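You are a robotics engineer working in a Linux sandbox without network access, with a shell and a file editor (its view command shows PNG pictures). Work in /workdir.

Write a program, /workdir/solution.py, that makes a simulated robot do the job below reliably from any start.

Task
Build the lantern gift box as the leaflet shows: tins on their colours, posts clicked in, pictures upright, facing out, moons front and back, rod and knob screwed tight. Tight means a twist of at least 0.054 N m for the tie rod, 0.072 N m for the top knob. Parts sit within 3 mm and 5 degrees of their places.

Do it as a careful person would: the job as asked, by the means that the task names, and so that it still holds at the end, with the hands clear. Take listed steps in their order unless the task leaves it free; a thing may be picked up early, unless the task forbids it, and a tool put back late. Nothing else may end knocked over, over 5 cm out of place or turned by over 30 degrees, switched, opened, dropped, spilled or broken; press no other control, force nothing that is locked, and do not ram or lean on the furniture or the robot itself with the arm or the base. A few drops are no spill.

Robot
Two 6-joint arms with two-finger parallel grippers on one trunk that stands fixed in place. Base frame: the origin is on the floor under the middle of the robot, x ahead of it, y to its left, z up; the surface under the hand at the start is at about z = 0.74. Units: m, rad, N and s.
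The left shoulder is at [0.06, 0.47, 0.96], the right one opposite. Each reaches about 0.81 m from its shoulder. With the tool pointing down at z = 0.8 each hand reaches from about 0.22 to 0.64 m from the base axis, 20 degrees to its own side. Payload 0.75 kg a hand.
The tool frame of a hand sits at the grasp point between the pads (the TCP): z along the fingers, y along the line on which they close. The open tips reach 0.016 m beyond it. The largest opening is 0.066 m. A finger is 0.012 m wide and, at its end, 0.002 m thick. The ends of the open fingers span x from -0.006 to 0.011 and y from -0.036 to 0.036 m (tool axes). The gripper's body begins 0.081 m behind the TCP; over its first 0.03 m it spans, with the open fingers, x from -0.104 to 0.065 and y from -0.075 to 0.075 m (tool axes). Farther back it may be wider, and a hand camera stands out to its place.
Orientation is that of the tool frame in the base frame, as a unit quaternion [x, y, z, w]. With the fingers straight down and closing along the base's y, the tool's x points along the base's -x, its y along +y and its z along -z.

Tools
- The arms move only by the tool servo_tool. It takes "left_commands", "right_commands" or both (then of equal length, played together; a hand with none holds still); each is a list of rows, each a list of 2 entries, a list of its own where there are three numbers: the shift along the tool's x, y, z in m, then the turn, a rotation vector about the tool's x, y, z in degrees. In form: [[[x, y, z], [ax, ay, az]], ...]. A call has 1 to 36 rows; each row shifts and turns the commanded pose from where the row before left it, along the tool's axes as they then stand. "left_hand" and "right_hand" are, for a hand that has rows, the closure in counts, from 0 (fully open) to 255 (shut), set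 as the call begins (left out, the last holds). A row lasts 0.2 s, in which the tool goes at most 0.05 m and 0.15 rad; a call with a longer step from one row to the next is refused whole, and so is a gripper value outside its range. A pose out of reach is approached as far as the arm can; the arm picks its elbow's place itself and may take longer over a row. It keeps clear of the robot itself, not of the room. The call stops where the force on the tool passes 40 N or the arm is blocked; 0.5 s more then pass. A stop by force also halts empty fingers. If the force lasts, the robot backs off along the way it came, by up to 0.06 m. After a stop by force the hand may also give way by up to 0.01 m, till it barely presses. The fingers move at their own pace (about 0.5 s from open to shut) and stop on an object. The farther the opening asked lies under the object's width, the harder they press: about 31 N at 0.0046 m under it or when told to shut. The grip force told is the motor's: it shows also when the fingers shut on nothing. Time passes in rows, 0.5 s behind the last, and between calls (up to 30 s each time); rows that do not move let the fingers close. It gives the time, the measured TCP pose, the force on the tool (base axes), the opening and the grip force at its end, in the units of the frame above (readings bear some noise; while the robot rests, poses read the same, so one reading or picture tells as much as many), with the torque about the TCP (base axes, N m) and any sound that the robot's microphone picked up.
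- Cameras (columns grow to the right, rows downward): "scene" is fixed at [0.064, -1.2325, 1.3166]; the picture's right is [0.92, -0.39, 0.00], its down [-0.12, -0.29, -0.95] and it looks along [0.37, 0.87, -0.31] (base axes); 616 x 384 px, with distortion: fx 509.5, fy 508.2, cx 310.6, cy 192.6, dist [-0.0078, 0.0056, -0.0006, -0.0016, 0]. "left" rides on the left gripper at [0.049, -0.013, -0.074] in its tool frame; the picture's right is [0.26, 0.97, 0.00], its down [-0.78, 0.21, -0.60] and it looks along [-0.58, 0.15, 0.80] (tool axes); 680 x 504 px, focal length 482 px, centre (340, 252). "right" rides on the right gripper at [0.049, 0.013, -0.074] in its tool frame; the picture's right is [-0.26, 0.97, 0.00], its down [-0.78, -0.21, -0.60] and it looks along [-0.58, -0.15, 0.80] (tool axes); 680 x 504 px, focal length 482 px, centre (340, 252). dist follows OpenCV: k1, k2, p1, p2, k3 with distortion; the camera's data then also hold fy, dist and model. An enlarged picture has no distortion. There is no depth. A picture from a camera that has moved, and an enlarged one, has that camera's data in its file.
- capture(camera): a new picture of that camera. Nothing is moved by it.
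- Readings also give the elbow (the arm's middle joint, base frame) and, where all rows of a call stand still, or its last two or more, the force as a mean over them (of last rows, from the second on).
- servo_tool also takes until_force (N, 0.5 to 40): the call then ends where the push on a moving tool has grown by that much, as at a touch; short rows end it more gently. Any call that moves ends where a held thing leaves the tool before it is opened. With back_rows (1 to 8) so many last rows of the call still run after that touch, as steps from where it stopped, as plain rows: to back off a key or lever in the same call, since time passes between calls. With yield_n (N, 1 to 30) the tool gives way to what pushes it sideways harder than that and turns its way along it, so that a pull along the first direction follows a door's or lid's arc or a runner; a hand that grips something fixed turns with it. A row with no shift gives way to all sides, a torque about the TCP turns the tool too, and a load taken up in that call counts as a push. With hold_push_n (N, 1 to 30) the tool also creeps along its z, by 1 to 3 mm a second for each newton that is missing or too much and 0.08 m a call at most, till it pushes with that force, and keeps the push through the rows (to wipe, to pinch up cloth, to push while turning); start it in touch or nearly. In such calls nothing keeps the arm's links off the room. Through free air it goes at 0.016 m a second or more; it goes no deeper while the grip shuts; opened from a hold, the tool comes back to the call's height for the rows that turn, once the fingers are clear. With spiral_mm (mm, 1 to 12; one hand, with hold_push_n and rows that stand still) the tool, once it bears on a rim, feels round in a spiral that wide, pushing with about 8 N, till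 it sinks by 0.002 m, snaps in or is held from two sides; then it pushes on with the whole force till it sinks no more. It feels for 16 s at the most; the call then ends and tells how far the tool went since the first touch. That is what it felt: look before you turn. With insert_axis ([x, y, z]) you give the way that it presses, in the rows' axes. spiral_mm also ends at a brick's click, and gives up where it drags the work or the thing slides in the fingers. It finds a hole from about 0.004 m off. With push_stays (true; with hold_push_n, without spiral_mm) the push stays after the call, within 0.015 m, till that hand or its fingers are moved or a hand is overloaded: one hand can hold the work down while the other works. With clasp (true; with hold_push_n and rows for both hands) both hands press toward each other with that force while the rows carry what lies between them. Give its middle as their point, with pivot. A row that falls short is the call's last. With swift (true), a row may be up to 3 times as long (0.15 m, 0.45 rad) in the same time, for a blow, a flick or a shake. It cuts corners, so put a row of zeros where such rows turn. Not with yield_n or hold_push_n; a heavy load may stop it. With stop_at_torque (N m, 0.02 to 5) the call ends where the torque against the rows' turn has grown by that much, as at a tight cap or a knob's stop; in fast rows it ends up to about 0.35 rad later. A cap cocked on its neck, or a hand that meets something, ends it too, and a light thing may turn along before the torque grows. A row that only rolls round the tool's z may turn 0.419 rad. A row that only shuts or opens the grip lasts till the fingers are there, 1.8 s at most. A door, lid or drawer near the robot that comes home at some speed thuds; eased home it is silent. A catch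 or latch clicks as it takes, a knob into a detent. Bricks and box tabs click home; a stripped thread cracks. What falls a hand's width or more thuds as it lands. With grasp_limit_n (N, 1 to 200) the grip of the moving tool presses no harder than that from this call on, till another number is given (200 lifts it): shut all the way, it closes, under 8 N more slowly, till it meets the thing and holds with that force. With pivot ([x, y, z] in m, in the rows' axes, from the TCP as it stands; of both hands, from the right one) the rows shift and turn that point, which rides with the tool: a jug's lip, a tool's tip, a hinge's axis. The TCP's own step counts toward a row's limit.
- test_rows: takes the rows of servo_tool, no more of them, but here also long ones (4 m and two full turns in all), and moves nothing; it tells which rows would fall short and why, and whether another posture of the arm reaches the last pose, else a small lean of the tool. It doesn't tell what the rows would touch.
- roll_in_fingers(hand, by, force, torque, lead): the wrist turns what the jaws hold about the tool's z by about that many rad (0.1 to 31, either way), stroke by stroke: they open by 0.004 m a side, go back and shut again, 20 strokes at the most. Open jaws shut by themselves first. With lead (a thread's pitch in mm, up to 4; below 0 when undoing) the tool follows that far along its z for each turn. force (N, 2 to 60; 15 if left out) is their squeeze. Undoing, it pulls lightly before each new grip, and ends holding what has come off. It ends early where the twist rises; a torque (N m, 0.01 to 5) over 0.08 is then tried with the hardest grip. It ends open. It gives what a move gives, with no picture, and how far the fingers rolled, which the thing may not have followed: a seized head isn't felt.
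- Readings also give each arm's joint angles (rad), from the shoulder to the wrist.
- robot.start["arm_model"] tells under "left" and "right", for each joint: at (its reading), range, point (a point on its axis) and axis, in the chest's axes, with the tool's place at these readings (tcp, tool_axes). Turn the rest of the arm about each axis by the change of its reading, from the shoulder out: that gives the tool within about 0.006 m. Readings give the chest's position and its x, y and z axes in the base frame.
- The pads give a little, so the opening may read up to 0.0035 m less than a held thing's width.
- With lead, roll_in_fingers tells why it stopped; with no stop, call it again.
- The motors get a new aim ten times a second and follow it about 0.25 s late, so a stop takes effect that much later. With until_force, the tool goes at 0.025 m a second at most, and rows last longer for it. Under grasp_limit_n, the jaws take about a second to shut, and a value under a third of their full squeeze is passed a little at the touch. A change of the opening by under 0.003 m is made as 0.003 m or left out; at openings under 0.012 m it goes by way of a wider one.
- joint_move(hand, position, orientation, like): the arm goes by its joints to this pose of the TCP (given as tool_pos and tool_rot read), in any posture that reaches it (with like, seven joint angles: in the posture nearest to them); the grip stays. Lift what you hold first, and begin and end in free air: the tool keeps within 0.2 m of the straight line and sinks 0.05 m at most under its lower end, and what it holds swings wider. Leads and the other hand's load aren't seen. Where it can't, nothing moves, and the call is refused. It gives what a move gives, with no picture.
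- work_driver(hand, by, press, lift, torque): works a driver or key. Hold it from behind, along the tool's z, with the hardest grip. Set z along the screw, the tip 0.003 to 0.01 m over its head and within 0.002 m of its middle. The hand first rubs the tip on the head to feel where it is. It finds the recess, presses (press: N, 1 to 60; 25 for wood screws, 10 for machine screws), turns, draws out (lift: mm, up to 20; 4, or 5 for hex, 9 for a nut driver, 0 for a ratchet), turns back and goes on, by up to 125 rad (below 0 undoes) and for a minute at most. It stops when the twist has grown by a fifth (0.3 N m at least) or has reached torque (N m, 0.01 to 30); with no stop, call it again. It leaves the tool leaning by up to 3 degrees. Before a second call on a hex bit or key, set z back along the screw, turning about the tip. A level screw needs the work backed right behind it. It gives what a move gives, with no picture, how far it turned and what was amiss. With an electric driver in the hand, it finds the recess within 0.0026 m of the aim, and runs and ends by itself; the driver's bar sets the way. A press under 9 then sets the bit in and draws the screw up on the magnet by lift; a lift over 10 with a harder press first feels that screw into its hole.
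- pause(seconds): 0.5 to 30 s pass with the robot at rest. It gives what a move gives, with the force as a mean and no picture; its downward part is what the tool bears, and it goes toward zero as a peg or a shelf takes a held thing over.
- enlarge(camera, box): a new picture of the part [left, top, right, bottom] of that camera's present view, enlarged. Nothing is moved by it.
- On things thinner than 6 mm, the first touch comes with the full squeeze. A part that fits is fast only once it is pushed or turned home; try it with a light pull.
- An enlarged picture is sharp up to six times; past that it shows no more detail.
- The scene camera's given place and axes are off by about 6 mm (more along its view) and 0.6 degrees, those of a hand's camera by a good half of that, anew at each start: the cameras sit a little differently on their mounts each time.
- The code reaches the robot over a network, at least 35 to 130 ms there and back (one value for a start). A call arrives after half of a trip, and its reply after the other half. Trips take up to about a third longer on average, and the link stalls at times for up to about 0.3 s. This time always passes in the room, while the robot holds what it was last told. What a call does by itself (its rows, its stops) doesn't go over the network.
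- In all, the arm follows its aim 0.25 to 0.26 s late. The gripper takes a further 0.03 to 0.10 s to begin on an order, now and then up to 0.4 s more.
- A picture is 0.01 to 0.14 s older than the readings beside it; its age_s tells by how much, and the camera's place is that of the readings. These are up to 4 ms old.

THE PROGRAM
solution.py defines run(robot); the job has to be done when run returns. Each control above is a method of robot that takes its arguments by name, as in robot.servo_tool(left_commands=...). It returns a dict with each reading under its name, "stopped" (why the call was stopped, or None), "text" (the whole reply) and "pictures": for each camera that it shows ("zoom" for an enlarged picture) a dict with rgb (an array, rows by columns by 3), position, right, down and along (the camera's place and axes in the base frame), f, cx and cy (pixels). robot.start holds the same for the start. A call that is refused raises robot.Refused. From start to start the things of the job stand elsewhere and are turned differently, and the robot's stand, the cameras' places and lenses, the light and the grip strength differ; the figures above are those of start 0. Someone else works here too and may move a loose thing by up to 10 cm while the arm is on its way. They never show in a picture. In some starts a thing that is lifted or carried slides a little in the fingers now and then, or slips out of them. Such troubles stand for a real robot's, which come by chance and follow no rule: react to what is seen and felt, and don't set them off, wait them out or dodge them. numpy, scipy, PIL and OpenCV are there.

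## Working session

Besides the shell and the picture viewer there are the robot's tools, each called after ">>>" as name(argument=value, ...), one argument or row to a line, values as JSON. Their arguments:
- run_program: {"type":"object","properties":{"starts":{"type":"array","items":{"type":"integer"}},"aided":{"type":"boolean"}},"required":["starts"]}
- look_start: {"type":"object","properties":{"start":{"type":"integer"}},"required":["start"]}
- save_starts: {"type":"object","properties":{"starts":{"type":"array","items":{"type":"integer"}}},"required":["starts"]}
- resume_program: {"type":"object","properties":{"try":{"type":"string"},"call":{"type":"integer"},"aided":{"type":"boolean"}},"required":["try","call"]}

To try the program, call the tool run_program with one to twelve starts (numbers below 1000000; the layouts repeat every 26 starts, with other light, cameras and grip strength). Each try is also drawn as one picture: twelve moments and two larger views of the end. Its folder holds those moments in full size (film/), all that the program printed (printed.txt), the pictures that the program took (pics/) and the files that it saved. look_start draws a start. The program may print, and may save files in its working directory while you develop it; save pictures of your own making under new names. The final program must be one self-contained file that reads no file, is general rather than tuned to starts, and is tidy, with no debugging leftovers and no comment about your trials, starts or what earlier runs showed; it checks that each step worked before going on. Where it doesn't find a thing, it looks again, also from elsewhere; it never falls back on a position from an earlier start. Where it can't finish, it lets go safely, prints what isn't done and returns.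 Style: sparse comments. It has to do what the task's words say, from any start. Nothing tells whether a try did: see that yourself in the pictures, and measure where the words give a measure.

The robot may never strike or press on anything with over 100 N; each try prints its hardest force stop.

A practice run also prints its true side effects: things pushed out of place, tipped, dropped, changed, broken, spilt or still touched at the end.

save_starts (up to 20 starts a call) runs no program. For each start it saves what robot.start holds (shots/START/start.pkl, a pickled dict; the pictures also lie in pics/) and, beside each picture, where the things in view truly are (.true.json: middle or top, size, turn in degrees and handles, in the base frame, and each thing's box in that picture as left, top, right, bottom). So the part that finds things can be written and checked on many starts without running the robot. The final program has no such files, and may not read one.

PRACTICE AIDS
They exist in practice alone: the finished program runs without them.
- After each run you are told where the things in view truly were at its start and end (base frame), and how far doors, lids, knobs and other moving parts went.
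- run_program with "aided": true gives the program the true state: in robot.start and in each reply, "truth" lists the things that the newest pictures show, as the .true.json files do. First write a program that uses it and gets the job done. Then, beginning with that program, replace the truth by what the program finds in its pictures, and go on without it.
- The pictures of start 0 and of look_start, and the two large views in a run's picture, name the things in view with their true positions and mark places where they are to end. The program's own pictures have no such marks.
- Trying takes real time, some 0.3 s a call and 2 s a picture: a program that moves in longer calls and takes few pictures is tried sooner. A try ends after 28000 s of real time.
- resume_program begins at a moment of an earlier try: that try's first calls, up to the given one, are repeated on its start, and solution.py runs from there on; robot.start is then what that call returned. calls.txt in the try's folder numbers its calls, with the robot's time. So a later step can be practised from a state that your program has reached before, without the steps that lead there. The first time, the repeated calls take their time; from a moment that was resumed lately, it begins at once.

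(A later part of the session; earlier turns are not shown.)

```bash
cd /workdir && cat src/g_job.py
```

```text
# ---------------------------------------------------------------- the job

BENCH = np.array([0.28, 0.002])  # where both hands reach the box with their fingers upright
SPOT = np.array([0.29, 0.25])  # free table beside it


class Mouth:
    """Where a corner of a held part, its toe, enters a hole. Poses are mm and degrees from there, x toward the toe."""

    def __init__(self, arm, part, base, toe, depth, heading=None):
        self.arm, self.part, self.base = arm, part, base
        self.toe = level(*np.array(toe) * MM, np.arctan2(toe[1], toe[0]) if heading is None else heading)
        self.entry = shifted(part.goal, EZ * depth * MM) @ self.toe
        self.last, self.path = None, []

    @property
    def pose(self):
        return self.base.pose @ self.entry

    @property
    def state(self):
        return untwist(inv(self.pose) @ self.part.pose @ self.toe) / spread(1, 1)

    def tool(self, *x):
        return self.pose @ twist(np.r_[x, np.zeros(6 - len(x))] * spread(1, 1)) @ inv(self.part.T @ self.toe)

    def hover(self, *x):
        self.arm.move(self.tool(*x), 0.005, still=2)
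        self.arm.settle(self.tool(*x), self.pose[:3, 3], (1.2, 1.2, 2), 3)
        self.last = np.r_[self.state, 0, 0, 0]

    def push(self, *x, force=(0, 0, 0), wait=True, step=3.0):
        """Steers the toe toward a pose, with the arm's springs set to press it on with a force (N)."""
        x = np.r_[x, np.zeros(6 - len(x)), force]
        n = int(np.abs((x - self.last) * [1, 1, 1, 1, 1, 1, 3, 3, 1]).max() / step) + 1
        for y in np.linspace(self.last, x, n + 1)[1:]:
            strain = self.arm.strain(self.pose[:3, :3] @ y[6:], apply(self.pose, y[:3] * MM))
            self.path.append(self.arm.solve(self.tool(*y[:6])) + strain)
        self.last = x
        if wait:
            path, self.path = self.path, []
            if self.arm.follow(path, still=1, touching=True):
                self.last = np.r_[self.state, 0, 0, 0]
            note("      push", x[:6], x[6:], "->", self.state, self.arm.force)  #dbg
        return self.state

    def withdraw(self, height):
        self.arm.ease()
        self.arm.move(shifted(self.arm.pose, EZ * (height - min(self.state[2], 0)) * MM), 0.004, still=3)


def way_through(*stops):
    return [blend(a, b, s) for a, b in zip(stops, stops[1:])
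            for s in np.linspace(0, 1, int(norm(untwist(inv(a) @ b) * [1, 1, 1, 0, 0, 0.15]) / 0.012) + 2)[1:]]


class Job(Kit):
    def slide(self, arms, body, holds, poses):
        """Drags a body over the table through these poses, by the best of the holds (cost, the fingertips' place, width)."""
        start, grips = body.T, []
        for arm, (cost, hold, width), tilt in itertools.product(arms, holds, (10, 20, 30, 36, 44)):
            R = hold[:3, :3] @ aim(0, tilt * DEG)
            G = frame(hold[:3, 3] - R @ FINGERTIP, R)
            path = [arm.chain.solve(T @ G, 0.0, 0.97) for T in [shifted(start, EZ * 0.04), start] + poses[::4] + poses[-1:]]
            if arm.load is None and all(q is not None for q in path) and self.gap(arm, path[1], [body, *arm.mate.bodies], width + 0.02) > 0.002:
                grips.append((cost + tilt + 20 * np.abs(path)[:, 3].max() + 100 * arms.index(arm), arm, G, width, path[0]))
        if not grips:
            raise Trouble(f"the {body.name} is out of reach")
        _, arm, G, width, above = min(grips, key=lambda g: g[0])
        note("   hold", arm.side, G[:3, 3] / MM, G[:3, 2])  #dbg
        self.rest(arm.mate)
        arm.grip(width + 0.025)
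        self.travel(arm, above)
        self.confirm(arm, body)
        arm.settle(shifted(start @ G, EZ * 0.026), within=(2, 2, 3))
        arm.move(start @ G, 0.005)
        arm.settle(start @ G, within=(2, 2, 1.5))
        arm.grip(0.0)
        note("pinch", arm.opening, arm.force)  #dbg
        if abs(arm.opening - width) > 0.008:
            raise Missing(body, "isn't between the fingers")
        path = [arm.q]
        for T in poses:
            path.append(arm.solve(shifted(T @ G, EZ * 0.002), path[-1]))
        self.calibration.forget(body)
        try:
            stopped = arm.follow(path[1:])
            note("dragged", stopped, arm.force, untwist(inv(poses[-1] @ G) @ arm.pose) / spread(1, 1))  #dbg
            if not stopped:
                arm.settle(frame((*(poses[-1] @ G)[:2, 3], arm.pose[2, 3]), (poses[-1] @ G)[:3, :3]), within=(3, 3, 9), tries=3)
        finally:
            T = arm.pose @ inv(G)
            body.T = level(*T[:2, 3], start[2, 3], yaw_of(T))
        arm.ease()
        arm.grip(width + 0.02)
        arm.move(shifted(arm.pose, EZ * 0.05))
        arm.grip(0.066)

    def way_to_bench(self):
        """Poses of the base on its way along the rack to the bench."""
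        base, start = self.base, self.base.T
        square_on = yaw_of(start) - wrap(yaw_of(start) - yaw_of(self.rack.T), np.pi / 2)
        end = level(*BENCH, TABLE + FEET, yaw_of(start) - wrap(yaw_of(start), np.pi / 2))
        x = apply(inv(self.rack.T), start[:3, 3])[0]
        skin = base.shape.skin[base.shape.skin[:, 2] > 0.01]

        def lane(y):
            return [level(*apply(self.rack.T, (at, y, 0))[:2], TABLE + FEET, square_on) for at in (x - 0.02, min(x - 0.03, -0.225))]

        def risk(poses):
            room = [min(b.shape.gap(apply(inv(b.pose) @ T, skin), 0.03) for b in self.things if not b.rides_on(base)) for T in poses]
            return np.sum(np.exp(-np.array(room) / 0.005) + 0.01)
        return min([way_through(start, end)] + [way_through(start, *lane(y), end) for y in np.arange(-0.24, -0.3, -0.01)], key=risk)

    def place_base(self, within=0.007):
        """Slides the base to the bench, by the web between two wells or by something on it, and measures it there."""
        base, turns = self.base, [frame(R=R) for R in quarters()]
        for attempt in range(3):
            if norm(base.place[:2] - BENCH) < (0.007 if attempt else within):
                return
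            holds = [(3 * side, A @ frame(np.array([side * WELL, 0, DECK - 9]) * MM), 0.017) for A in turns for side in (-1, 1)]
            holds += [(40 * (1 + (part.name == "tin")), part.T @ frame(EZ * (part.shape.skin[:, 2].max() - 0.02)) @ A, part.width)
                      for part in self.family(base, ("base", "panel")) for A in turns]
            self.slide([self.right, self.left], base, holds, self.way_to_bench())
            for arm in (self.right, self.left):
                if arm.load is None:
                    self.rest(arm.mate)
                    looks = [((-70 * arm.sign,), 0.28, (15,)), ((-130 * arm.sign, -120 * arm.sign), 0.28, (10,))]
                    self.calibrate(arm, base, self.family(base, ["panel"]), EZ * DECK * MM, looks, 1)
            note("   bench", base.place / MM, yaw_of(base.T) / DEG)  #dbg

    def slide_rack(self, goal):
        """Slides the rack by the web between two of its empty holes."""
        webs = [(-y / 5, frame(np.array([TIN_SLOTS[0][0], y, RACK_TOP - 7]) * MM), 0.025) for y in (-68, 0, 68)]
        self.slide([self.left], self.rack, webs, way_through(self.rack.T, goal))
        self.relocate(self.rack)
        note("   rack at", self.rack.place / MM, yaw_of(self.rack.T) / DEG, "for", goal[:2, 3] / MM, yaw_of(goal) / DEG)  #dbg

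    def bring_rack(self, panel, grips):
        """Draws the rack nearer and turns it a little, if the panel is beyond the arm's reach."""
        rack, arm = self.rack, self.left

        def stretch(T, panel):
            return min(arm.chain.stretch(shifted(T @ panel.slot @ G, EZ * 0.03)) for G in grips)
        for attempt in range(3):
            if panel.parent is not rack or stretch(rack.T, panel) < 0.972:
                return
            self.rack_home = rack.T if self.rack_home is None else self.rack_home
            shifts = sorted(itertools.product(range(0, -120, -5), range(0, 100, 5)), key=norm)
            goals = (level(*rack.place[:2] + np.array(shift) * MM, TABLE, 15 * DEG) for shift in shifts)
            goal = next((T for T in goals if all(stretch(T, other) < 0.95 for other in self.panels if other.parent is rack)
                         and self.base.shape.gap(apply(inv(self.base.T) @ T, rack.shape.skin), 0.03) > 0.02), None)
            if goal is None:
                raise Trouble("the panels are out of reach")
            self.slide_rack(goal)

    def return_rack(self):
        for attempt in range(3):
            if self.rack_home is None or norm(untwist(inv(self.rack_home) @ self.rack.T) / spread(20, 12)) < 1:
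                return
            self.slide_rack(self.rack_home)

    def grasp(self, arm, part, G, opening, axial=False):
        T = part.pose @ G
        back = (-T[:3, 2] if axial else EZ) * (apply(part.pose, part.shape.skin)[:, 2].max() - T[2, 3] + 0.026)
        arm.grip(opening)
        self.travel(arm, arm.solve(shifted(T, back), np.zeros(6)))
        self.confirm(arm, part)
        T = part.pose @ G
        arm.settle(shifted(T, back), within=(1.5, 1.5, 6), tries=3)
        arm.move(T, 0.01, still=2)
        arm.settle(T, within=(1.5, 1.5, 3), tries=3)
        before = arm.pose  #dbg
        arm.grip(0.0)
        note("   gripped", arm.opening / MM, untwist(inv(before) @ arm.pose) / spread(1, 1))  #dbg
        if not 0.4 * part.width < arm.opening < part.width + 0.004:
            raise Missing(part, "isn't between the fingers")

    @staticmethod
    def shut_on(arm, pose, G):
        """The pose in the hand of a part that stood so, once the fingers have centred it."""
        return twist(untwist(inv(arm.pose) @ pose @ G) * [1, 0, 1, 0, 1, 0]) @ inv(G)

    def take(self, arm, part, options, opening, lifts, release=None, axial=False):
        """Picks a part up by the best of the options; gives the grip and the place that go with it."""
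        G, place = self.choose(arm, part, options, opening, lifts, release)
        self.grasp(arm, part, G, opening, axial)
        part.origin, stocked = part.pose, part.parent is self.rack
        part.parent, part.T, arm.load = arm.hand, self.shut_on(arm, part.origin, G), part
        arm.move(shifted(arm.pose, EZ * lifts[0]), 0.01)
        if not stocked:
            self.back_off(arm)
        return G, place

    def hold(self, arm, part, options, opening, lifts, release=None):
        """Gets a part into the hand, with a grip that serves to build it in."""
        if arm.load is None:
            part.grip, place = self.take(arm, part, options, opening, lifts, release)
            part.goal = inv(self.base.pose) @ place
        elif self.has_slid(part):
            self.regrip(arm, part)

    def has_slid(self, part):
        change = untwist(part.T @ part.grip)
        return norm(change[:3]) > 0.011 or norm(change[3:]) > {"rod": 2.5, "knob": 6}.get(part.name, 9) * DEG

    def mind(self, arm, part):
        self.watch(arm, part)
        if self.has_slid(part):
            raise Trouble(f"the {part.name} has slid in the fingers")

    def regrip(self, arm, part):
        """Stands the part on the table, where the loosened fingers keep it upright while they go over to its grip."""
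        held, G, opening = inv(part.T), part.grip, part.width + 0.011
        spots = [level(*SPOT + [0, y], TABLE, yaw * DEG) for y in (-0.03, 0.03) for yaw in range(-180, 180, 30)] if arm is self.left else [part.origin]
        spot = max(spots, key=lambda S: self.ease_of(arm, [S @ blend(held, G, s) for s in (0, 0.5, 1)], opening=opening))
        note("   spot", spot[:3, 3], yaw_of(spot) / DEG)  #dbg
        self.travel(arm, arm.solve(shifted(spot, EZ * 0.035) @ held, np.zeros(6)))
        arm.grip(0.0, 10)
        arm.move(shifted(spot, -EZ * 0.001) @ held, 0.005, still=2)
        note("   stood", untwist(inv(spot) @ part.pose) / spread(1, 1), arm.force)  #dbg
        spot = level(*part.place[:2], spot[2, 3], yaw_of(part.pose))
        arm.ease()
        if part.name in ("post", "rod"):
            arm.grip(0.0, 4)
        else:
            arm.grip(opening)
        arm.move(spot @ G, 0.01, still=2)
        arm.settle(spot @ G, within=(1.5, 1.5, 2), tries=3)
        part.T = self.shut_on(arm, spot, G)
        arm.grip(0.0)
        arm.move(shifted(arm.pose, EZ * 0.03), 0.01)

    def release(self, arm, part, opening, lift):
        arm.ease()
        arm.load = None
        part.parent, part.T = self.base, part.goal
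        arm.grip(opening)
        arm.move(shifted(arm.pose, EZ * lift), 0.015, still=0)
        if not self.seated(arm.mate, part):
            raise Missing(part, "isn't in its place")

    def observe(self, arm, points, poses, stay=True):
        """Puts the other hand's camera where it sees the points and stays out of the way of these poses."""
        closing = np.arctan2(poses[0][1, 1], poses[0][0, 1]) / DEG
        azimuths = sorted(range(20, 170, 10), key=lambda a: abs(wrap(arm.sign * a - closing, 180)) + 0.6 * abs(a - 90))
        ghosts = [body for T in poses for body in arm.ghost(arm.solve(T, np.zeros(6)))]
        if arm.mate.opening < 0.05:
            arm.mate.grip(0.066)
        self.travel(arm.mate, self.viewpoint(arm.mate, points, arm.sign * np.array(azimuths), (0.27, 0.32, 0.38), (15, 25, 5),
                                             (arm.load,), ghosts, stay and not self.stray), still=4)

    def ease_of(self, arm, poses, ignore=(), opening=None):
        """Room and comfort of the arm at these poses; higher is better."""
        joints = [arm.chain.solve(T, 0.0, 0.98) for T in poses]
        if any(q is None for q in joints):
            return -np.inf
        return min(self.gap(arm, q, [*ignore, *arm.mate.bodies], opening, 0.01, False) / MM
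                   - abs(q[3]) - 3 * arm.chain.stretch(T) - 4 * max(0, 0.7 - q[4]) - 20 * max(0, abs(q[5]) - 2.4) for q, T in zip(joints, poses))

    def lead_in(self, arm, part, depth, toes, lean, dip):
        """Dips a leaning part's lowest corner into its hole, draws it against the wall, and rights it there."""
        mouth = max((Mouth(arm, part, self.base, toe, depth) for toe in toes),
                    key=lambda m: self.ease_of(arm, [m.tool(-4.5, 0, 32, 0, lean), m.tool(0, 0, 0, 0, lean)], [self.base]))
        note("   lean toward", mouth.pose[:3, 0])  #dbg
        hole = apply(self.base.pose @ part.goal, EZ * depth * MM)
        points = [hole + EZ * z + 0.008 * np.array([a, b, 0]) for a, b in CORNERS for z in (0.002, 0.025, 0.05)]
        self.travel(arm, arm.solve(mouth.tool(-4.5, 0, 32, 0, lean), np.zeros(6)))
        self.observe(arm, points, [mouth.tool(5, 0, -3, 0, lean), mouth.tool(0, 0, -depth), arm.pose])
        for attempt in range(4):
            self.mind(arm, part)
            mouth.hover(-4.5, 0, 5, 0, lean)
            mouth.push(-4.5, 0, -dip, 0, lean)
            mouth.push(0, 0, -dip - 0.5, 0, lean, wait=False)
            for push in (1.2, 2.2, 3.2):
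                if mouth.push(0, 0, -dip - 0.5, 0, lean, force=(push, 0, -1.5))[0] > -1.5:
                    break
            if norm(mouth.state[:2]) < 7:
                mouth.push(0, 0, -dip - 1, 0, 0.7 * lean, force=(1.5, 0, -3.5), wait=False)
< truncated lines 280-315 >
...08))
            mouth = self.lead_in(arm, post, TENON, square(5.9, 0), 15, 2.4)
            arm.snapped = False
            for force in (8, 13, 18, 23, 28):
                if mouth.push(0, 0, -TENON, force=(0, 0, -force))[2] < -TENON - 4 or arm.snapped:
                    break
            note("   snapped", arm.snapped, force, mouth.state)  #dbg
            post.fast = arm.snapped
            if not post.fast:
                self.watch(arm, post)
                if norm(mouth.state[:2]) > 3 or mouth.state[2] > -7:
                    raise Trouble("a post doesn't sink into its socket")
            self.release(arm, post, 0.034, 0.17 - post.grip[2, 3])
        if not post.fast:
            self.press_home(arm, post)

    def press_home(self, arm, post):
        """Presses on a post's top with the shut fingers till it clicks."""
        top, R = apply(post.pose, EZ * POST_HEIGHT * MM), (post.pose @ post.grip)[:3, :3]
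        T = frame(top - R @ FINGERTIP, R)
        self.travel(arm, arm.solve(shifted(T, EZ * 0.02), np.zeros(6)))
        arm.grip(0.0)
        arm.settle(shifted(T, EZ * 0.008), top + EZ * 0.008, (1, 1, 3), 4)
        arm.snapped = False
        arm.follow(arm.line(T, 0.003), touching=True)
        for force in (8, 14, 20, 26, 32):
            if arm.snapped or arm.follow([arm.solve(T) + arm.strain(-force * EZ, top)], touching=True):
                break
        note("   pressed", arm.snapped, force, arm.force, untwist(inv(T) @ arm.pose) / spread(1, 1))  #dbg
        arm.ease()
        arm.move(shifted(arm.pose, EZ * 0.025), 0.015, still=0)
        post.fast = arm.snapped
        if not post.fast:
            raise Trouble("a post doesn't click")

    def seek(self, mouth):
        """Rubs a held nut over the end of its screw till it drops on."""
        arm, part = mouth.arm, mouth.part
        for attempt in range(6):
            self.mind(arm, part)
            mouth.hover(0, 0, 3)
            mouth.push(0, 0, 0, wait=False)
            depth = mouth.push(0, 0, -0.5, force=(0, 0, -2))[2]
            for n, x in enumerate((0, 0.8, 1.6, 0, -0.8, -1.6)):
                if depth > -1.3:
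                    depth = mouth.push(x, 2.5 * (-1) ** n, -1, force=(0, 0.7 * (-1) ** n, -2), step=1.5)[2]
            mouth.push(0, 0, -2.5, force=(0, 0, -2))
            self.mind(arm, part)
            note("   seen", mouth.state)  #dbg
            if -7 < mouth.state[2] < -1.5 and norm(mouth.state[:2]) < 1.2:
                part.parent, part.T, arm.load = self.base, part.goal, None
                return
            mouth.withdraw(8)
        raise Trouble(f"the {part.name} doesn't find its thread")

    def screw(self, arm, part, free_run, tight, squeeze=200):
        """Screws a part down; near its seat in short strokes, since slipping fingers soon wander off it."""
        height, twists = (part.pose @ part.grip)[2, 3] + 0.006, []

        def centre(within):
            arm.settle(frame((*self.base.place[:2], height), aim(yaw_of(arm.pose @ frame(R=aim(0).T)))), within=(within, within, 4), tries=3)
        while len(twists) < 32:
            turn, before = min(2.7 - arm.wound, max(0.45, free_run - part.turned)), arm.wound
            if turn > 0.5:
                if arm.roll(turn, turn / (2 * np.pi) * MM, 0.2, stop_at_torque=0.04):
                    free_run = min(free_run, part.turned + 6)
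                else:
                    part.drags.append(arm.torque[2])
            else:
                arm.roll(turn, 0.0, 0.06)
                twists.append(arm.torque[2] - np.median(part.drags or [0.1]))
            part.turned += arm.wound - before
            note("   turned", round(part.turned, 2), arm.torque[2], arm.opening, np.array(twists[-1:]))  #dbg
            arm.grip(part.width + 0.02)
            if len(twists) > 3 and np.mean(twists[-4:]) > 0.8 * tight and sorted(twists)[-2] > 1.3 * tight:
                break
            if arm.wound > 2.1:
                centre(3)
                arm.roll(-2.7 - arm.wound)
            centre(1.3)
            arm.grip(0.0, squeeze)
            if arm.opening < 0.4 * part.width:
                raise Missing(part, "isn't between the fingers")
            arm.follow([arm.q + arm.strain(-4 * EZ, arm.pose[:3, 3])], touching=True, still=0)
        else:
            arm.grip(part.width + 0.02)
            if np.mean(twists[-12:]) < 0.7 * tight:
                raise Trouble(f"the {part.name} doesn't get tight")
        arm.move(shifted(arm.pose, EZ * (part.shape.skin[:, 2].max() + 0.025 - part.grip[2, 3])), 0.015, still=0)
        if not self.seated(arm.mate, part):
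            raise Missing(part, "isn't in its place")

    def place_rod(self):
        arm, rod = self.left, self.rod
        if rod.parent is self.base:
            self.grasp(arm, rod, rod.grip, 0.034)
        else:
            square_on, foot = wrap(yaw_of(self.base.T), np.pi / 2), apply(self.base.pose, EZ * DECK * MM)
            options = [(h / 3, frame(EZ * h * MM, aim(heading * DEG)), level(*foot, square_on - heading * DEG))
                       for heading in range(-180, 180, 15) for h in (150, 170, 190)]
            self.hold(arm, rod, options, 0.034, (0.035, 0.08))
            mouth = Mouth(arm, rod, self.base, (0, 0, 0), STUD, square_on - yaw_of(self.base.pose @ rod.goal))
            self.travel(arm, arm.solve(mouth.tool(0, 0, 75), np.zeros(6)))
            self.observe(arm, [mouth.pose[:3, 3] + np.array(p) * MM for z in (2, 20, 40) for p in square(4, z)], [mouth.tool(0)])
            self.mind(arm, rod)
            mouth.hover(0, 0, 14)
            self.seek(mouth)
        self.screw(arm, rod, 35, 0.054)

    @staticmethod
    def edge_grip(offset, tilt, depth):
        """On a panel's top edge, the hand tilted in the panel's plane."""
        return frame(np.array([0, offset, PANEL_HEIGHT - depth]) * MM, aim(-np.pi / 2, tilt * DEG))

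    def find_grooves(self, mouth, tip):
        """One low corner of the panel finds its groove first, then the other."""
        mouth.hover(-2, 0, 4, 0, tip)
        mouth.push(-2, 0, 0, 0, tip, wait=False)
        if not any(mouth.push(-2, y, -2, 0, tip, force=(0, 0.25 * y, -2), step=1.5)[2] < -2.5 for y in (0, 2.5, -2.5)):
            return False
        if not any(mouth.push(0.5, y, -7, 0, tip, force=(1.2, 0.2 * y, -1.5), step=1.5)[0] > -2 for y in (0, 2.5, -2.5)):
            return False
        for yaw in (0, 1.5, -1.5, 2.5, -2.5):
            state = mouth.push(0.5, 0, -9, 0, 0.5, yaw, force=(1.0, 0, -2), step=1.0)
            if state[2] + 2.1 * state[4] < -3:
                break
        self.watch(mouth.arm, mouth.part)
        x, y, z, _, tip, yaw = mouth.state
        note("   seen", mouth.state)  #dbg
        return max(z, z + 2.1 * tip) < -2 and max(abs(x), abs(y), abs(y - 2.1 * yaw)) < 5

    def slot_panel(self, arm, panel):
        depth, tip = POST_HEIGHT - TENON, 3.0
        mouth = max((Mouth(arm, panel, self.base, (0, y, 0), depth) for y in (-60.4, 60.4)),
                    key=lambda m: self.ease_of(arm, [m.tool(-2, 0, 24, 0, tip)]))
        self.travel(arm, arm.solve(mouth.tool(-2, 0, 24, 0, tip), np.zeros(6)))
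        points = [apply(mouth.pose, np.array([x, y, z]) * MM) for x in (5, -10, -110, -126) for y in (-4, 4) for z in (2, 40)]
        self.observe(arm, points, [mouth.tool(0, 0, 10), mouth.tool(0, 0, -depth)], False)
        for attempt in range(4):
            self.mind(arm, panel)
            if self.find_grooves(mouth, tip):
                break
            mouth.withdraw(12)
        else:
            raise Trouble("a panel doesn't find its grooves")
        mouth.push(0, 0, -20, force=(0, 0, -1.5), step=5)
        for z in (-45, -70, -95, -115, 5 - depth):
            arm.move(mouth.tool(0, 0, z), 0.006)
            note("      slide", mouth.state, arm.force)  #dbg
        self.watch(arm, panel)
        note("   seen", mouth.state)  #dbg
        if mouth.state[2] > 10 - depth or norm(mouth.state[:2]) > 8:
            raise Trouble("a panel sticks in its grooves")
        self.release(arm, panel, 0.02, 0.045)

    def place_panel(self, i):
        arm, panel = self.left, self.panels[i]
        if panel.parent is self.base:
            return
        if arm.load is None:
            sides = [frame(R=R) @ frame(np.array([-SOCKET, 0, DECK]) * MM) for R in quarters()]
            sides = [T for T in sides if (abs(T[:3, 0] @ self.front) > 0.5) == (panel in self.moons)
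                     and not any(other.parent is self.base and np.allclose(other.T, T) for other in self.panels)]
            panel.goal = min(sides, key=lambda T: apply(self.base.pose @ T, (0, 0, 0)) @ [-1, 1, 0])
            place = self.base.pose @ panel.goal
            grips = [(depth, self.edge_grip(offset, tilt, depth)) for offset in (-15, 0, 15) for tilt in (-35, -25, 25, 35, 45, 52) for depth in (9, 16)]
            panel.grip = max(grips, key=lambda g: 0.25 * g[0] + self.ease_of(arm, [shifted(place @ g[1], EZ * h) for h in (0.003, 0.157)], [panel], 0.012))[1]
            note("   side", place[:3, 3], panel.grip[:3, 3] / MM, panel.grip[:3, 2])  #dbg
            options = [((offset == 0) * 5 - depth, self.edge_grip(offset, tilt, depth), None) for offset in (0, 20, 40) for tilt in (25, 35, 45) for depth in (9, 16)]
            self.bring_rack(panel, [G for _, G, _ in options])
            self.take(arm, panel, options, 0.04, (0.028, 0), axial=True)
        if self.has_slid(panel):
            self.regrip(arm, panel)
        self.slot_panel(arm, panel)

    def place_roof(self, roof, size, rest):
        """Threads a roof over the rod, down to what it rests on, so many mm above the deck."""
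        arm, depth, (_, _, eave, _, foot, _) = self.right, ROD_HEIGHT - rest, size
        if roof.parent is self.base:
            return
        if arm.load is None and roof.grip is None:
            self.find_roofs([roof])
        goal, opening, turns = frame(EZ * (DECK + rest - eave) * MM), roof.width + 0.02, [frame(R=R) for R in quarters()]
        options = [(tilt, A @ frame(EZ * (foot + 17) * MM, aim(0, tilt * DEG)), self.base.pose @ goal @ B)
                   for A in turns for B in turns for tilt in range(5, 35, 5)]
        self.hold(arm, roof, options, opening, (0.06, (depth + 25) * MM))
        mouth = Mouth(arm, roof, self.base, (0, 0, eave), depth, 0.0)
        self.travel(arm, arm.solve(mouth.tool(0, 0, eave + 16), np.zeros(6)))
        points = [self.base.place + np.array(p) * MM for z in (DECK + 70, DECK + 135, DECK + ROD_HEIGHT + 20) for p in square(80, z)]
        self.observe(arm, points, [mouth.tool(0, 0, 20), mouth.tool(0, 0, -depth)], False)
        cross = np.array([(0, 0), (1, 0), (0, 1), (-1, 0), (0, -1)])
        for attempt in range(4):
            self.mind(arm, roof)
            mouth.hover(0, 0, 4)
            if (any(mouth.push(x, y, -5, force=(0.2 * x, 0.2 * y, -1))[2] < -3 for x, y in 3 * cross)
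                    and any(mouth.push(x, y, -22, force=(0.2 * x, 0.2 * y, -1.5))[2] < -18 for x, y in 1.5 * cross)):
                break
            mouth.withdraw(10)
        else:
            raise Trouble(f"the {roof.name} doesn't go over the rod")
        rim = eave - depth
        for z in np.linspace(-22, rim + 6, int(depth / 25) + 1)[1:]:
            arm.move(mouth.tool(0, 0, z), 0.006)
            note("      slide", mouth.state, arm.force)  #dbg
        for attempt in range(3):
            self.watch(arm, roof)
            mouth.last = np.r_[mouth.state, 0, 0, 0]
            if any(mouth.push(0, 0, rim - 3, 0, 0, yaw, force=(0, 0, -1.5), step=1.5)[2] < rim - 2 for yaw in (0, 1, -1, 2, -2, 3, -3)):
                mouth.push(0, 0, -depth, force=(0, 0, -3))
            self.watch(arm, roof)
            note("   seen", mouth.state)  #dbg
            if mouth.state[2] < 2.5 - depth:
                break
            arm.ease()
            arm.move(shifted(arm.pose, EZ * 0.005), 0.004, still=2)
        else:
            raise Trouble(f"the {roof.name} doesn't settle")
        self.release(arm, roof, opening, (depth - foot + 30) * MM)

    def stand_knob(self):
        """Takes the lying knob with the hand tilted one way, and stands it on the table with the hand tilted the other."""
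        arm, knob = self.right, self.knob
        middle, axis = apply(knob.T, KNOB_MIDDLE), knob.T[:3, 2]
        side = unit(np.cross(EZ, axis))
        R = np.c_[np.cross(side, axis), side, axis]
        knob.T = frame(middle - R @ KNOB_MIDDLE, R)

        def grip(tilt, roll):
            R = aim(0, tilt * DEG, roll)
            return frame(KNOB_MIDDLE - 0.009 * R[:, 2], R)
        spots = [level(0.31, y, TABLE, yaw * DEG) for y in (-0.27, -0.35) for yaw in range(0, 360, 30)]
        options = [(0, G, spot) for G in (grip(52, 0), grip(40, np.pi)) for spot in spots]
        lying = [level(0.36, -0.3, TABLE + 0.0144, yaw * DEG) @ frame(R=rot(EY * np.pi / 2)) @ frame(-KNOB_MIDDLE) for yaw in (-45, 0, 60, 120)]
        options += [(200, grip(90, roll), place) for roll in (0, np.pi) for place in lying]
        G, place = self.take(arm, knob, options, 0.056, (0.05, 0.04))
        self.travel(arm, arm.solve(shifted(place, EZ * 0.02) @ inv(knob.T), np.zeros(6)))
        T = shifted(place, EZ * -0.001) @ inv(knob.T)
        arm.move(T, 0.005, still=2)
        arm.settle(T, place[:3, 3], (3, 3, 1.5), 2)
        arm.ease()
        knob.parent, knob.T, arm.load = None, place, None
        arm.grip(0.056)
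        arm.move(shifted(arm.pose, EZ * 0.05), 0.015, still=0)

    def place_knob(self):
        arm, knob = self.right, self.knob
        if knob.parent is self.base:
            self.grasp(arm, knob, knob.grip, 0.056)
        else:
            if knob not in self.things:
                self.find_knob()
            for attempt in range(4):
                if arm.load is None and knob.T[2, 2] < 0.9:
                    self.stand_knob()
                    if not self.study_knob(apply(knob.T, KNOB_MIDDLE)):
                        raise Missing(knob)
            if arm.load is None:
                if knob.T[2, 2] < 0.9:
                    raise Trouble("the knob won't stand")
                knob.T = frame(apply(knob.T, KNOB_MIDDLE) - KNOB_MIDDLE)
            square_on, foot = wrap(yaw_of(self.base.T), np.pi / 2), apply(self.base.pose, EZ * (DECK + KNOB_SEAT) * MM)
            options = [(0, frame(EZ * 0.028, aim(heading * DEG)), level(*foot, square_on - heading * DEG)) for heading in range(-180, 180, 15)]
            self.hold(arm, knob, options, 0.056, (0.04, 0.025))
            mouth = Mouth(arm, knob, self.base, (0, 0, 0), ROD_HEIGHT - KNOB_SEAT, square_on - yaw_of(self.base.pose @ knob.goal))
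            self.travel(arm, arm.solve(mouth.tool(0, 0, 16), np.zeros(6)))
            self.observe(arm, [mouth.pose[:3, 3] + np.array(p) * MM for z in (-30, -5, 20) for p in square(16, z)], [mouth.tool(0)], False)
            self.seek(mouth)
        self.screw(arm, knob, 39, 0.072, 14)
```

```bash
cd /workdir && cat src/d_arm.py src/h_run.py
```

```text
# ---------------------------------------------------------------- arms

JOINTS = [0, 1, 3, 4, 5, 6]
FRICTION = np.array([5.5, 11, 5.5, 2, 2, 4]) * 1e-3  # how far each joint trails its command (rad)
STIFFNESS = np.array([110, 270, 240, 20, 37, 10])  # N m / rad
STILL = [[0.0, 0.0, 0.0], [0.0, 0.0, 0.0]]


class Chain:
    """Kinematics of one arm, with the elbow up and the wrist bent down."""

    def __init__(self, start, side):
        model = start["arm_model"][side]
        chest = frame(start["chest position"], np.array(start["chest axes"]).T)
        self.home, self.limits = np.array(model["at"])[JOINTS], np.array(model["range"])[JOINTS]
        self.points = apply(chest, np.array(model["point"])[JOINTS])
        self.axes = unit(np.array(model["axis"])[JOINTS] @ chest[:3, :3].T)
        self.tool = chest @ frame(model["tcp"], Rotation.from_matrix(np.array(model["tool_axes"]).T).as_matrix())
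        self.shoulder, self.elbow, self.wrist = self.points[[1, 2, 4]]
        self.back = apply(inv(self.tool), self.wrist)
        self.lengths = norm(self.elbow - self.shoulder), norm(self.wrist - self.elbow)
        self.sense = np.sign(self.axes[5] @ self.tool[:3, 2])

    def walk(self, q):
        """The tool's pose and each joint's point and axis."""
        R, t, points, axes = np.eye(3), np.zeros(3), [], []
        for p, a, d in zip(self.points, self.axes, q - self.home):
            points.append(R @ p + t)
            axes.append(R @ a)
            R = R @ rot(a * d)
            t = points[-1] - R @ p
        return frame(t, R) @ self.tool, np.array(points), np.array(axes)

    def pose(self, q):
        return self.walk(q)[0]

    def jacobian(self, q, at):
        _, points, axes = self.walk(q)
        return np.c_[np.cross(axes, at - points), axes].T

    def stretch(self, T):
        return norm(apply(T, self.back) - self.shoulder) / sum(self.lengths)

    def solve(self, T, roll=0.0, most=0.985):
        """The joint angles for a tool pose, with the last one near roll; None if out of reach."""
        if self.stretch(T) > most:
            return None
        a, (l1, l2), d = self.axes, self.lengths, np.zeros(6)
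        now, goal = self.wrist - self.shoulder, apply(T, self.back) - self.shoulder
        bend = [np.arccos(np.clip((v @ v - l1 ** 2 - l2 ** 2) / (2 * l1 * l2), -1, 1)) for v in (now, goal)]
        d[0], d[2] = turn_about(a[0], now, goal), bend[1] - bend[0]
        bent = self.elbow - self.shoulder + rot(a[2] * d[2]) @ (self.wrist - self.elbow)
        d[1] = turn_about(a[1], bent, rot(-a[0] * d[0]) @ goal)
        rest = (rot(a[0] * d[0]) @ rot(a[1] * (d[1] + d[2]))).T @ T[:3, :3] @ self.tool[:3, :3].T
        d[4] = angle(a[3], rest @ a[5]) - angle(a[3], a[5])
        d[3] = turn_about(a[3], rot(a[4] * d[4]) @ a[5], rest @ a[5])
        d[5] = turn_about(a[5], a[4], rot(-a[4] * d[4]) @ rot(-a[3] * d[3]) @ rest @ a[4])
        q = self.home + d
        q[5] = roll + wrap(q[5] - roll)
        fits = (q > self.limits[:, 0] + 0.1).all() and (q < self.limits[:, 1] - 0.1).all()
        return q if fits and q[4] > 0.2 and abs(q[3]) < 2.0 else None


def pose_of(picture):
    axes = np.c_[picture["right"], picture["down"], picture["along"]]
    return frame(picture["position"], Rotation.from_matrix(axes).as_matrix())


class Arm:
    """An arm as it truly stands: its readings, put right by the joint offsets that the pictures show."""

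    def __init__(self, robot, side):
        self.robot, self.side, self.chain = robot, side, Chain(robot.start, side)
        self.sign = 1 if side == "left" else -1
        self.offsets, self.sag = np.zeros(6), np.zeros(6)
        self.load = self.mate = self.aimed = None
        self.snapped = False
        self.hand = Body(side + " hand")
        self.links = [Body(side + " link", link_shape()) for _ in range(2)]
        self.read(robot.start)
        self.command = self.reading.copy()
        self.mount = inv(self.chain.pose(self.reading)) @ pose_of(robot.start["pictures"][side])
        self.camera = Body(side + " camera", camera_shape(), self.mount, self.hand)
        self.bodies = [self.hand, self.camera] + self.links

    def read(self, reply):
        def get(name):
            return np.array(reply[f"{self.side}_{name}"], float)
        told = frame(get("tool_pos"), Rotation.from_quat(get("tool_rot")).as_matrix())
        q = get("joint angles")[JOINTS]
        T, sigma = self.chain.pose(q), spread(0.25, 0.08)
        J = self.chain.jacobian(q, T[:3, 3]) / sigma[:, None]
        miss = np.r_[told[:3, 3] - T[:3, 3], rotvec(told @ inv(T))] / sigma
        self.reading = q + np.linalg.solve(J.T @ J + np.eye(6) / 0.0006 ** 2, J.T @ miss)
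        self.force = get("mean force" if self.side + "_mean force" in reply else "wrist_force")
        self.opening, self.torque = float(get("opening")), get("torque")
        self.hand.shape = hand_shape(round(self.opening / MM))
        self.update()

    def update(self):
        self.q = self.reading + self.offsets
        self.hand.T, points, axes = self.chain.walk(self.q)
        for link, T in zip(self.links, self.link_poses(points, axes)):
            link.T = T

    @staticmethod
    def link_poses(points, axes):
        along = unit([points[2] - points[1], points[4] - points[2]])
        return [frame(p, np.c_[np.cross(axes[1], z), axes[1], z]) for p, z in zip(points[1:3], along)]

    def ghost(self, q):
        """The arm's bodies as they would stand at other joint angles."""
        T, points, axes = self.chain.walk(q)
        return [Body("ghost", b.shape, P) for b, P in zip(self.bodies, [T, T @ self.camera.T] + self.link_poses(points, axes))]

    @property
    def pose(self):
        return self.chain.pose(self.q)

    @property
    def wound(self):
        """How far the hand is rolled clockwise from the middle of its range."""
        return self.chain.sense * self.reading[5]

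    def heading(self, point):
        """The direction from the shoulder to a point, in degrees."""
        return turn_about(EZ, EX, point - self.chain.shoulder) / DEG

    def solve(self, T, near=None):
        q = self.chain.solve(T, (self.q if near is None else near)[5], 0.996)
        if q is None:
            raise Trouble(f"the {self.side} arm can't reach there")
        return q

    def call(self, tool, **arguments):
        SPENT[0] -= time.time()  #dbg
        try:
            self.reply = getattr(self.robot, tool)(**arguments)
        except self.robot.Refused as refusal:
            raise Trouble(f"the robot refused a move ({refusal})") from None
        SPENT[0] += time.time()  #dbg
        self.read(self.reply)
        self.mate.read(self.reply)
        self.snapped |= "snap" in self.reply["text"]
        trace(self, tool, arguments, self.reply)  #dbg
        for arm in (self, self.mate):
            if arm.load is not None and (arm.opening < 0.4 * arm.load.width or f"({arm.side} hand): the held thing left" in self.reply["text"]):
                part, arm.load, self.aimed = arm.load, None, None
                part.attach(None)
                self.rebase()
                raise Missing(part, "slipped from the fingers")
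        return self.reply

    def rebase(self):
        """After a stop the command lies at the measured pose, where the arm's weight bears on its friction."""
        self.command, self.sag = self.reading.copy(), -FRICTION * [0, 1, 1, 0, 0, 0]

    def send(self, rows, **options):
        for i in range(0, len(rows), 36):
            reply = self.call("servo_tool", **{self.side + "_commands": rows[i:i + 36]}, **options)
            if reply["stopped"] or ("out of reach" in reply["text"] and "short by 0.0 m and 0.0" not in reply["text"]):
                self.rebase()
                return reply["stopped"] or "out of reach"
        return None

    def follow(self, path, still=1, pace=1.0, extra=0.0, boldness=1.0, touching=False, **options):
        """Goes along a joint path, the commands running ahead by what friction makes each joint trail.

        When touching, the path goes on from the last one's end, however far the arm was held back from that.
        """
        rows, command = [], self.command + extra
        last, slack = self.q, np.clip((self.command - self.reading - self.sag) / FRICTION, -1, 1)
        if touching and self.aimed is not None:
            last, slack = self.aimed
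        T, travel = self.chain.pose(self.command), np.zeros(6)
        for q in path:
            step = np.where(np.abs(q - last) > 0.0009, q - last, 0)
            edge = np.where(step == 0, slack, np.sign(step) * np.maximum(boldness, np.sign(step) * slack))
            command = command + step + (edge - slack) * FRICTION
            last, slack, travel = last + step, edge, travel + np.abs(step)
            goal = self.chain.pose(command)
            rows += rows_between(T, goal, pace)
            T = goal
        stopped = self.send(rows + [STILL] * still, **options)
        self.aimed = (last, slack) if touching and not stopped else None
        if self.aimed is not None:
            self.command = command
        elif not stopped:
            slack = np.where(travel > 0.03, slack, np.clip(slack + (last - self.q) / FRICTION, -1, 1))
            self.command = self.reading + np.clip(command - self.reading, -0.06, 0.06)
            self.sag = self.command - self.reading - slack * FRICTION
        return stopped

    def ease(self):
        """Stops pushing: the command comes back to where the arm stands."""
        command = self.reading + self.sag
        if not self.send(rows_between(self.chain.pose(self.command), self.chain.pose(command), 0.1) + [STILL]):
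            self.command = command
        self.aimed = None

    def strain(self, force, at):
        """How far the joints' commands must lie beyond them to push with a force."""
        return self.chain.jacobian(self.q, at)[:3].T @ force / STIFFNESS

    def line(self, T, step=0.02):
        """The joint path that takes the tool straight to a pose."""
        start = self.pose
        change = untwist(inv(start) @ T)
        n = int(max(norm(change[:3]) / step, norm(change[3:]) / (step * 5))) + 1
        path = [self.q]
        for k in range(n):
            path.append(self.solve(blend(start, T, (k + 1) / n), path[-1]))
        return path[1:]

    def move(self, T, step=0.02, **options):
        return self.follow(self.line(T, step), **options)

    def settle(self, T, at=None, within=(1.0, 1.0, 1.5), tries=6):
        """Corrects the pose till the point `at` of the goal is met within so many mm."""
        at = T[:3, 3] if at is None else at
        goal, extra = self.solve(T), 0.0
        for n in range(tries + 1):
            miss = apply(self.pose @ inv(T), at) - at
            if n == tries or (norm(miss / MM / within) < 1 and norm(rotvec(self.pose @ inv(T))) < 1.0 * DEG):
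                note("      settle", n, miss / MM, rotvec(self.pose @ inv(T)) / DEG)  #dbg
                return miss
            before = self.q
            if self.follow([goal], still=2, extra=extra, boldness=0.8):
                raise Trouble(f"the {self.side} arm met something")
            stuck = (np.abs(goal - self.q) > 0.002) & (np.abs(self.q - before) < 0.001)
            extra = stuck * np.sign(goal - self.q) * FRICTION * 0.3

    def roll(self, turn, drop=0.0, pace=0.35, **options):
        """Rolls the hand about its fingers, clockwise as seen from the wrist."""
        n = int(abs(turn) / pace) + 1
        goal = self.solve(self.chain.pose(self.command) @ frame(EZ * drop, rot(EZ * turn)), self.command + self.chain.sense * turn)
        stopped = self.send([[[0.0, 0.0, drop / n], [0.0, 0.0, turn / n / DEG]]] * n, **options)
        if not stopped:
            self.command = goal
        self.aimed = None
        return stopped

    def grip(self, opening, force=200):
        counts = int(np.clip(255 * (1 - opening / 0.066), 0, 255))
        self.send([STILL] * (3 if force == 200 else 6), grasp_limit_n=force, **{self.side + "_hand": counts})

    def capture(self, keep=False):
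        """A view that rides on the hand or, to be kept, stays where it was taken."""
        CALLS[0] += 1  #dbg
        SPENT[1] -= time.time()  #dbg
        picture = self.robot.capture(camera=self.side)["pictures"][self.side]
        SPENT[1] += time.time()  #dbg
        hand, camera = self.ghost(self.q)[:2]
        return View(picture, camera, [hand]) if keep else View(picture, self.camera)


def rows_between(A, B, pace=1.0):
    change = untwist(inv(A) @ B)
    n = int(max(norm(change[:3]) / 0.045, norm(change[3:]) / 0.14) / pace) + 1
    poses = [blend(A, B, k / n) for k in range(n + 1)]
    steps = [untwist(inv(a) @ b) for a, b in zip(poses, poses[1:])]
    return [[step[:3].tolist(), (step[3:] / DEG).tolist()] for step in steps]


class Calibration:
    """Joint offsets, camera mounts and landmark poses from the places where the cameras saw the landmarks."""

    def __init__(self, arms):
        self.arms, self.sightings, self.marks = arms, [], {}
        self.mounts = {arm: (arm.camera.T.copy(), np.diag(spread((3.5, 3.5, 5), 0.35) ** 2)) for arm in arms}

    def add(self, arm, body, covariance):
        mark = self.marks.setdefault(body, Body(body.name, T=body.pose.copy()))
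        self.sightings.append((arm, arm.reading.copy(), mark, inv(body.pose) @ arm.camera.pose, covariance))

    def knows(self, arm):
        return any(sighting[0] is arm for sighting in self.sightings)

    def count(self, arm, body):
        return sum(sighting[0] is arm and sighting[2] is self.marks.get(body) for sighting in self.sightings)

    def forget(self, body):
        """What was seen of the body still counts, but says nothing of where it is from now on."""
        self.marks.pop(body, None)

    def solve(self):
        marks = list(dict.fromkeys(s[2] for s in self.sightings))
        size = 24 + 6 * len(marks)
        for _ in range(5):
            H, g, misses = np.zeros((size, size)), np.zeros(size), []

            def term(miss, covariance, blocks, robust=False):
                J, W = np.zeros((6, size)), np.linalg.inv(covariance)
                for i, block in blocks:
                    J[:, i:i + 6] = block
                W = W / (1 + robust * miss @ W @ miss / 20)
                H[:] += J.T @ W @ J
                g[:] -= J.T @ W @ miss
            for k, arm in enumerate(self.arms):
                mount, covariance = self.mounts[arm]
                term(arm.offsets, np.diag(np.array([1.2, 1, 1, 2.5, 2.5, 3]) * DEG) ** 2, [(12 * k, np.eye(6))])
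                term(untwist(inv(mount) @ arm.camera.T), covariance, [(12 * k + 6, np.eye(6))])
            for k, mark in enumerate(marks):
                flat = level(*mark.place[:2], TABLE + FEET * (mark.name == "base"), yaw_of(mark.T))
                term(untwist(inv(flat) @ mark.T), np.diag(spread((500, 500, 1), (0.1, 0.1, 90)) ** 2), [(24 + 6 * k, np.eye(6))])
            for arm, reading, mark, seen, covariance in self.sightings:
                q = reading + arm.offsets
                camera = arm.chain.pose(q) @ arm.camera.T
                J = np.kron(np.eye(2), camera[:3, :3].T) @ arm.chain.jacobian(q, camera[:3, 3])
                noise = covariance + J @ J.T * 0.0006 ** 2 + np.diag(spread(0.15, 0.02) ** 2)
                miss, i = untwist(inv(mark.T @ seen) @ camera), 12 * self.arms.index(arm)
                term(miss, noise, [(i, J), (i + 6, np.eye(6)), (24 + 6 * marks.index(mark), -adjoint(inv(seen)))], _ > 1)
                misses.append(miss @ np.linalg.solve(noise, miss))  #dbg
            steps = np.linalg.solve(H, g).reshape(-1, 6)
            for k, arm in enumerate(self.arms):
                arm.offsets = arm.offsets + steps[2 * k]
                arm.camera.T = arm.camera.T @ twist(steps[2 * k + 1])
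            for mark, step in zip(marks, steps[4:]):
                mark.T = mark.T @ twist(step)
        self.misses = np.array(misses)  #dbg
        for arm in self.arms:
            arm.update()
        for body, mark in self.marks.items():
            body.T = mark.T.copy()
class Lantern(Job):
    done = 0

    def steps(self):
        step = functools.partial
        return [("finding the rack", self.survey_rack), ("finding the base", self.survey_base),
                ("finding the roofs", step(self.find_roofs, self.roofs)), ("the base", self.place_base),
                *[(f"the {colour} tin", step(self.place_tin, i)) for i, colour in enumerate(COLOURS)],
                *[(f"post {i + 1}", step(self.place_post, i)) for i in range(4)],
                ("the tie rod", self.place_rod),
                *[(f"panel {n + 1}", step(self.place_panel, i)) for n, i in enumerate((1, 0, 3, 2))],
                ("the large roof", step(self.place_roof, self.roofs[0], LARGE_ROOF, 130)),
                ("the small roof", step(self.place_roof, self.roofs[1], SMALL_ROOF, 174)),
                ("the top knob", self.place_knob), ("putting the rack back", self.return_rack)]

    def recover(self):
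        """Gets the hands clear and finds what has gone astray."""
        for arm in self.arms:
            arm.ease()
            if arm.load is None and arm.opening < 0.05:
                arm.grip(arm.opening + 0.016)
            self.back_off(arm)
        while self.astray:
            body = self.astray[-1]
            if body in (self.base, self.rack):
                self.relocate(body)
            else:
                self.find_part(body)
            self.astray.remove(body)

    def persist(self, step):
        """Tries a step till it works, looking from other places each time; gives the last trouble if it never does."""
        self.stray, self.astray, last = 0.0, [], None
        for attempt in range(8):
            try:
                if attempt:
                    self.stray = self.dice.uniform(-18, 18) if attempt > 1 else 0.0
                    self.recover()
                if self.done > 3:
                    self.place_base(0.018)
                step()
                return None
            except Trouble as trouble:
                last = trouble
                note("RETRY", trouble, [f"{f.name}:{f.lineno}" for f in __import__("traceback").extract_tb(trouble.__traceback__)][1:])  #dbg
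                if isinstance(trouble, Missing) and trouble.body not in self.astray:
                    self.astray.append(trouble.body)
        return last

    def let_go(self, arm):
        """Puts what the hand holds back where it came from, and clears the hand."""
        self.astray = []
        self.recover()
        if arm.load is not None:
            part = arm.load
            T = (part.origin if part.slot is None else self.rack.pose @ part.slot) @ inv(part.T)
            self.travel(arm, arm.solve(shifted(T, EZ * 0.04), np.zeros(6)))
            arm.settle(shifted(T, EZ * 0.025), T[:3, 3], tries=3)
            arm.move(T, 0.004, still=2)
            part.attach(None)
            arm.load = None
            self.recover()
        self.rest(arm)

    def build(self):
        steps = self.steps()
        while self.done < len(steps):
            note("STEP", self.done, steps[self.done][0])  #dbg
            trouble = self.persist(steps[self.done][1])
            if trouble:
                print(f"Stopped because {trouble}. Not done: {', '.join(name for name, _ in steps[self.done:])}.")
                break
            self.done += 1
            save(self, f"step{self.done}")  #dbg
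        for arm in self.arms:
            try:
                self.let_go(arm)
            except Trouble as trouble:
                print(f"The {arm.side} hand isn't parked because {trouble}.")


def run(robot):
    Lantern(robot).build()
```

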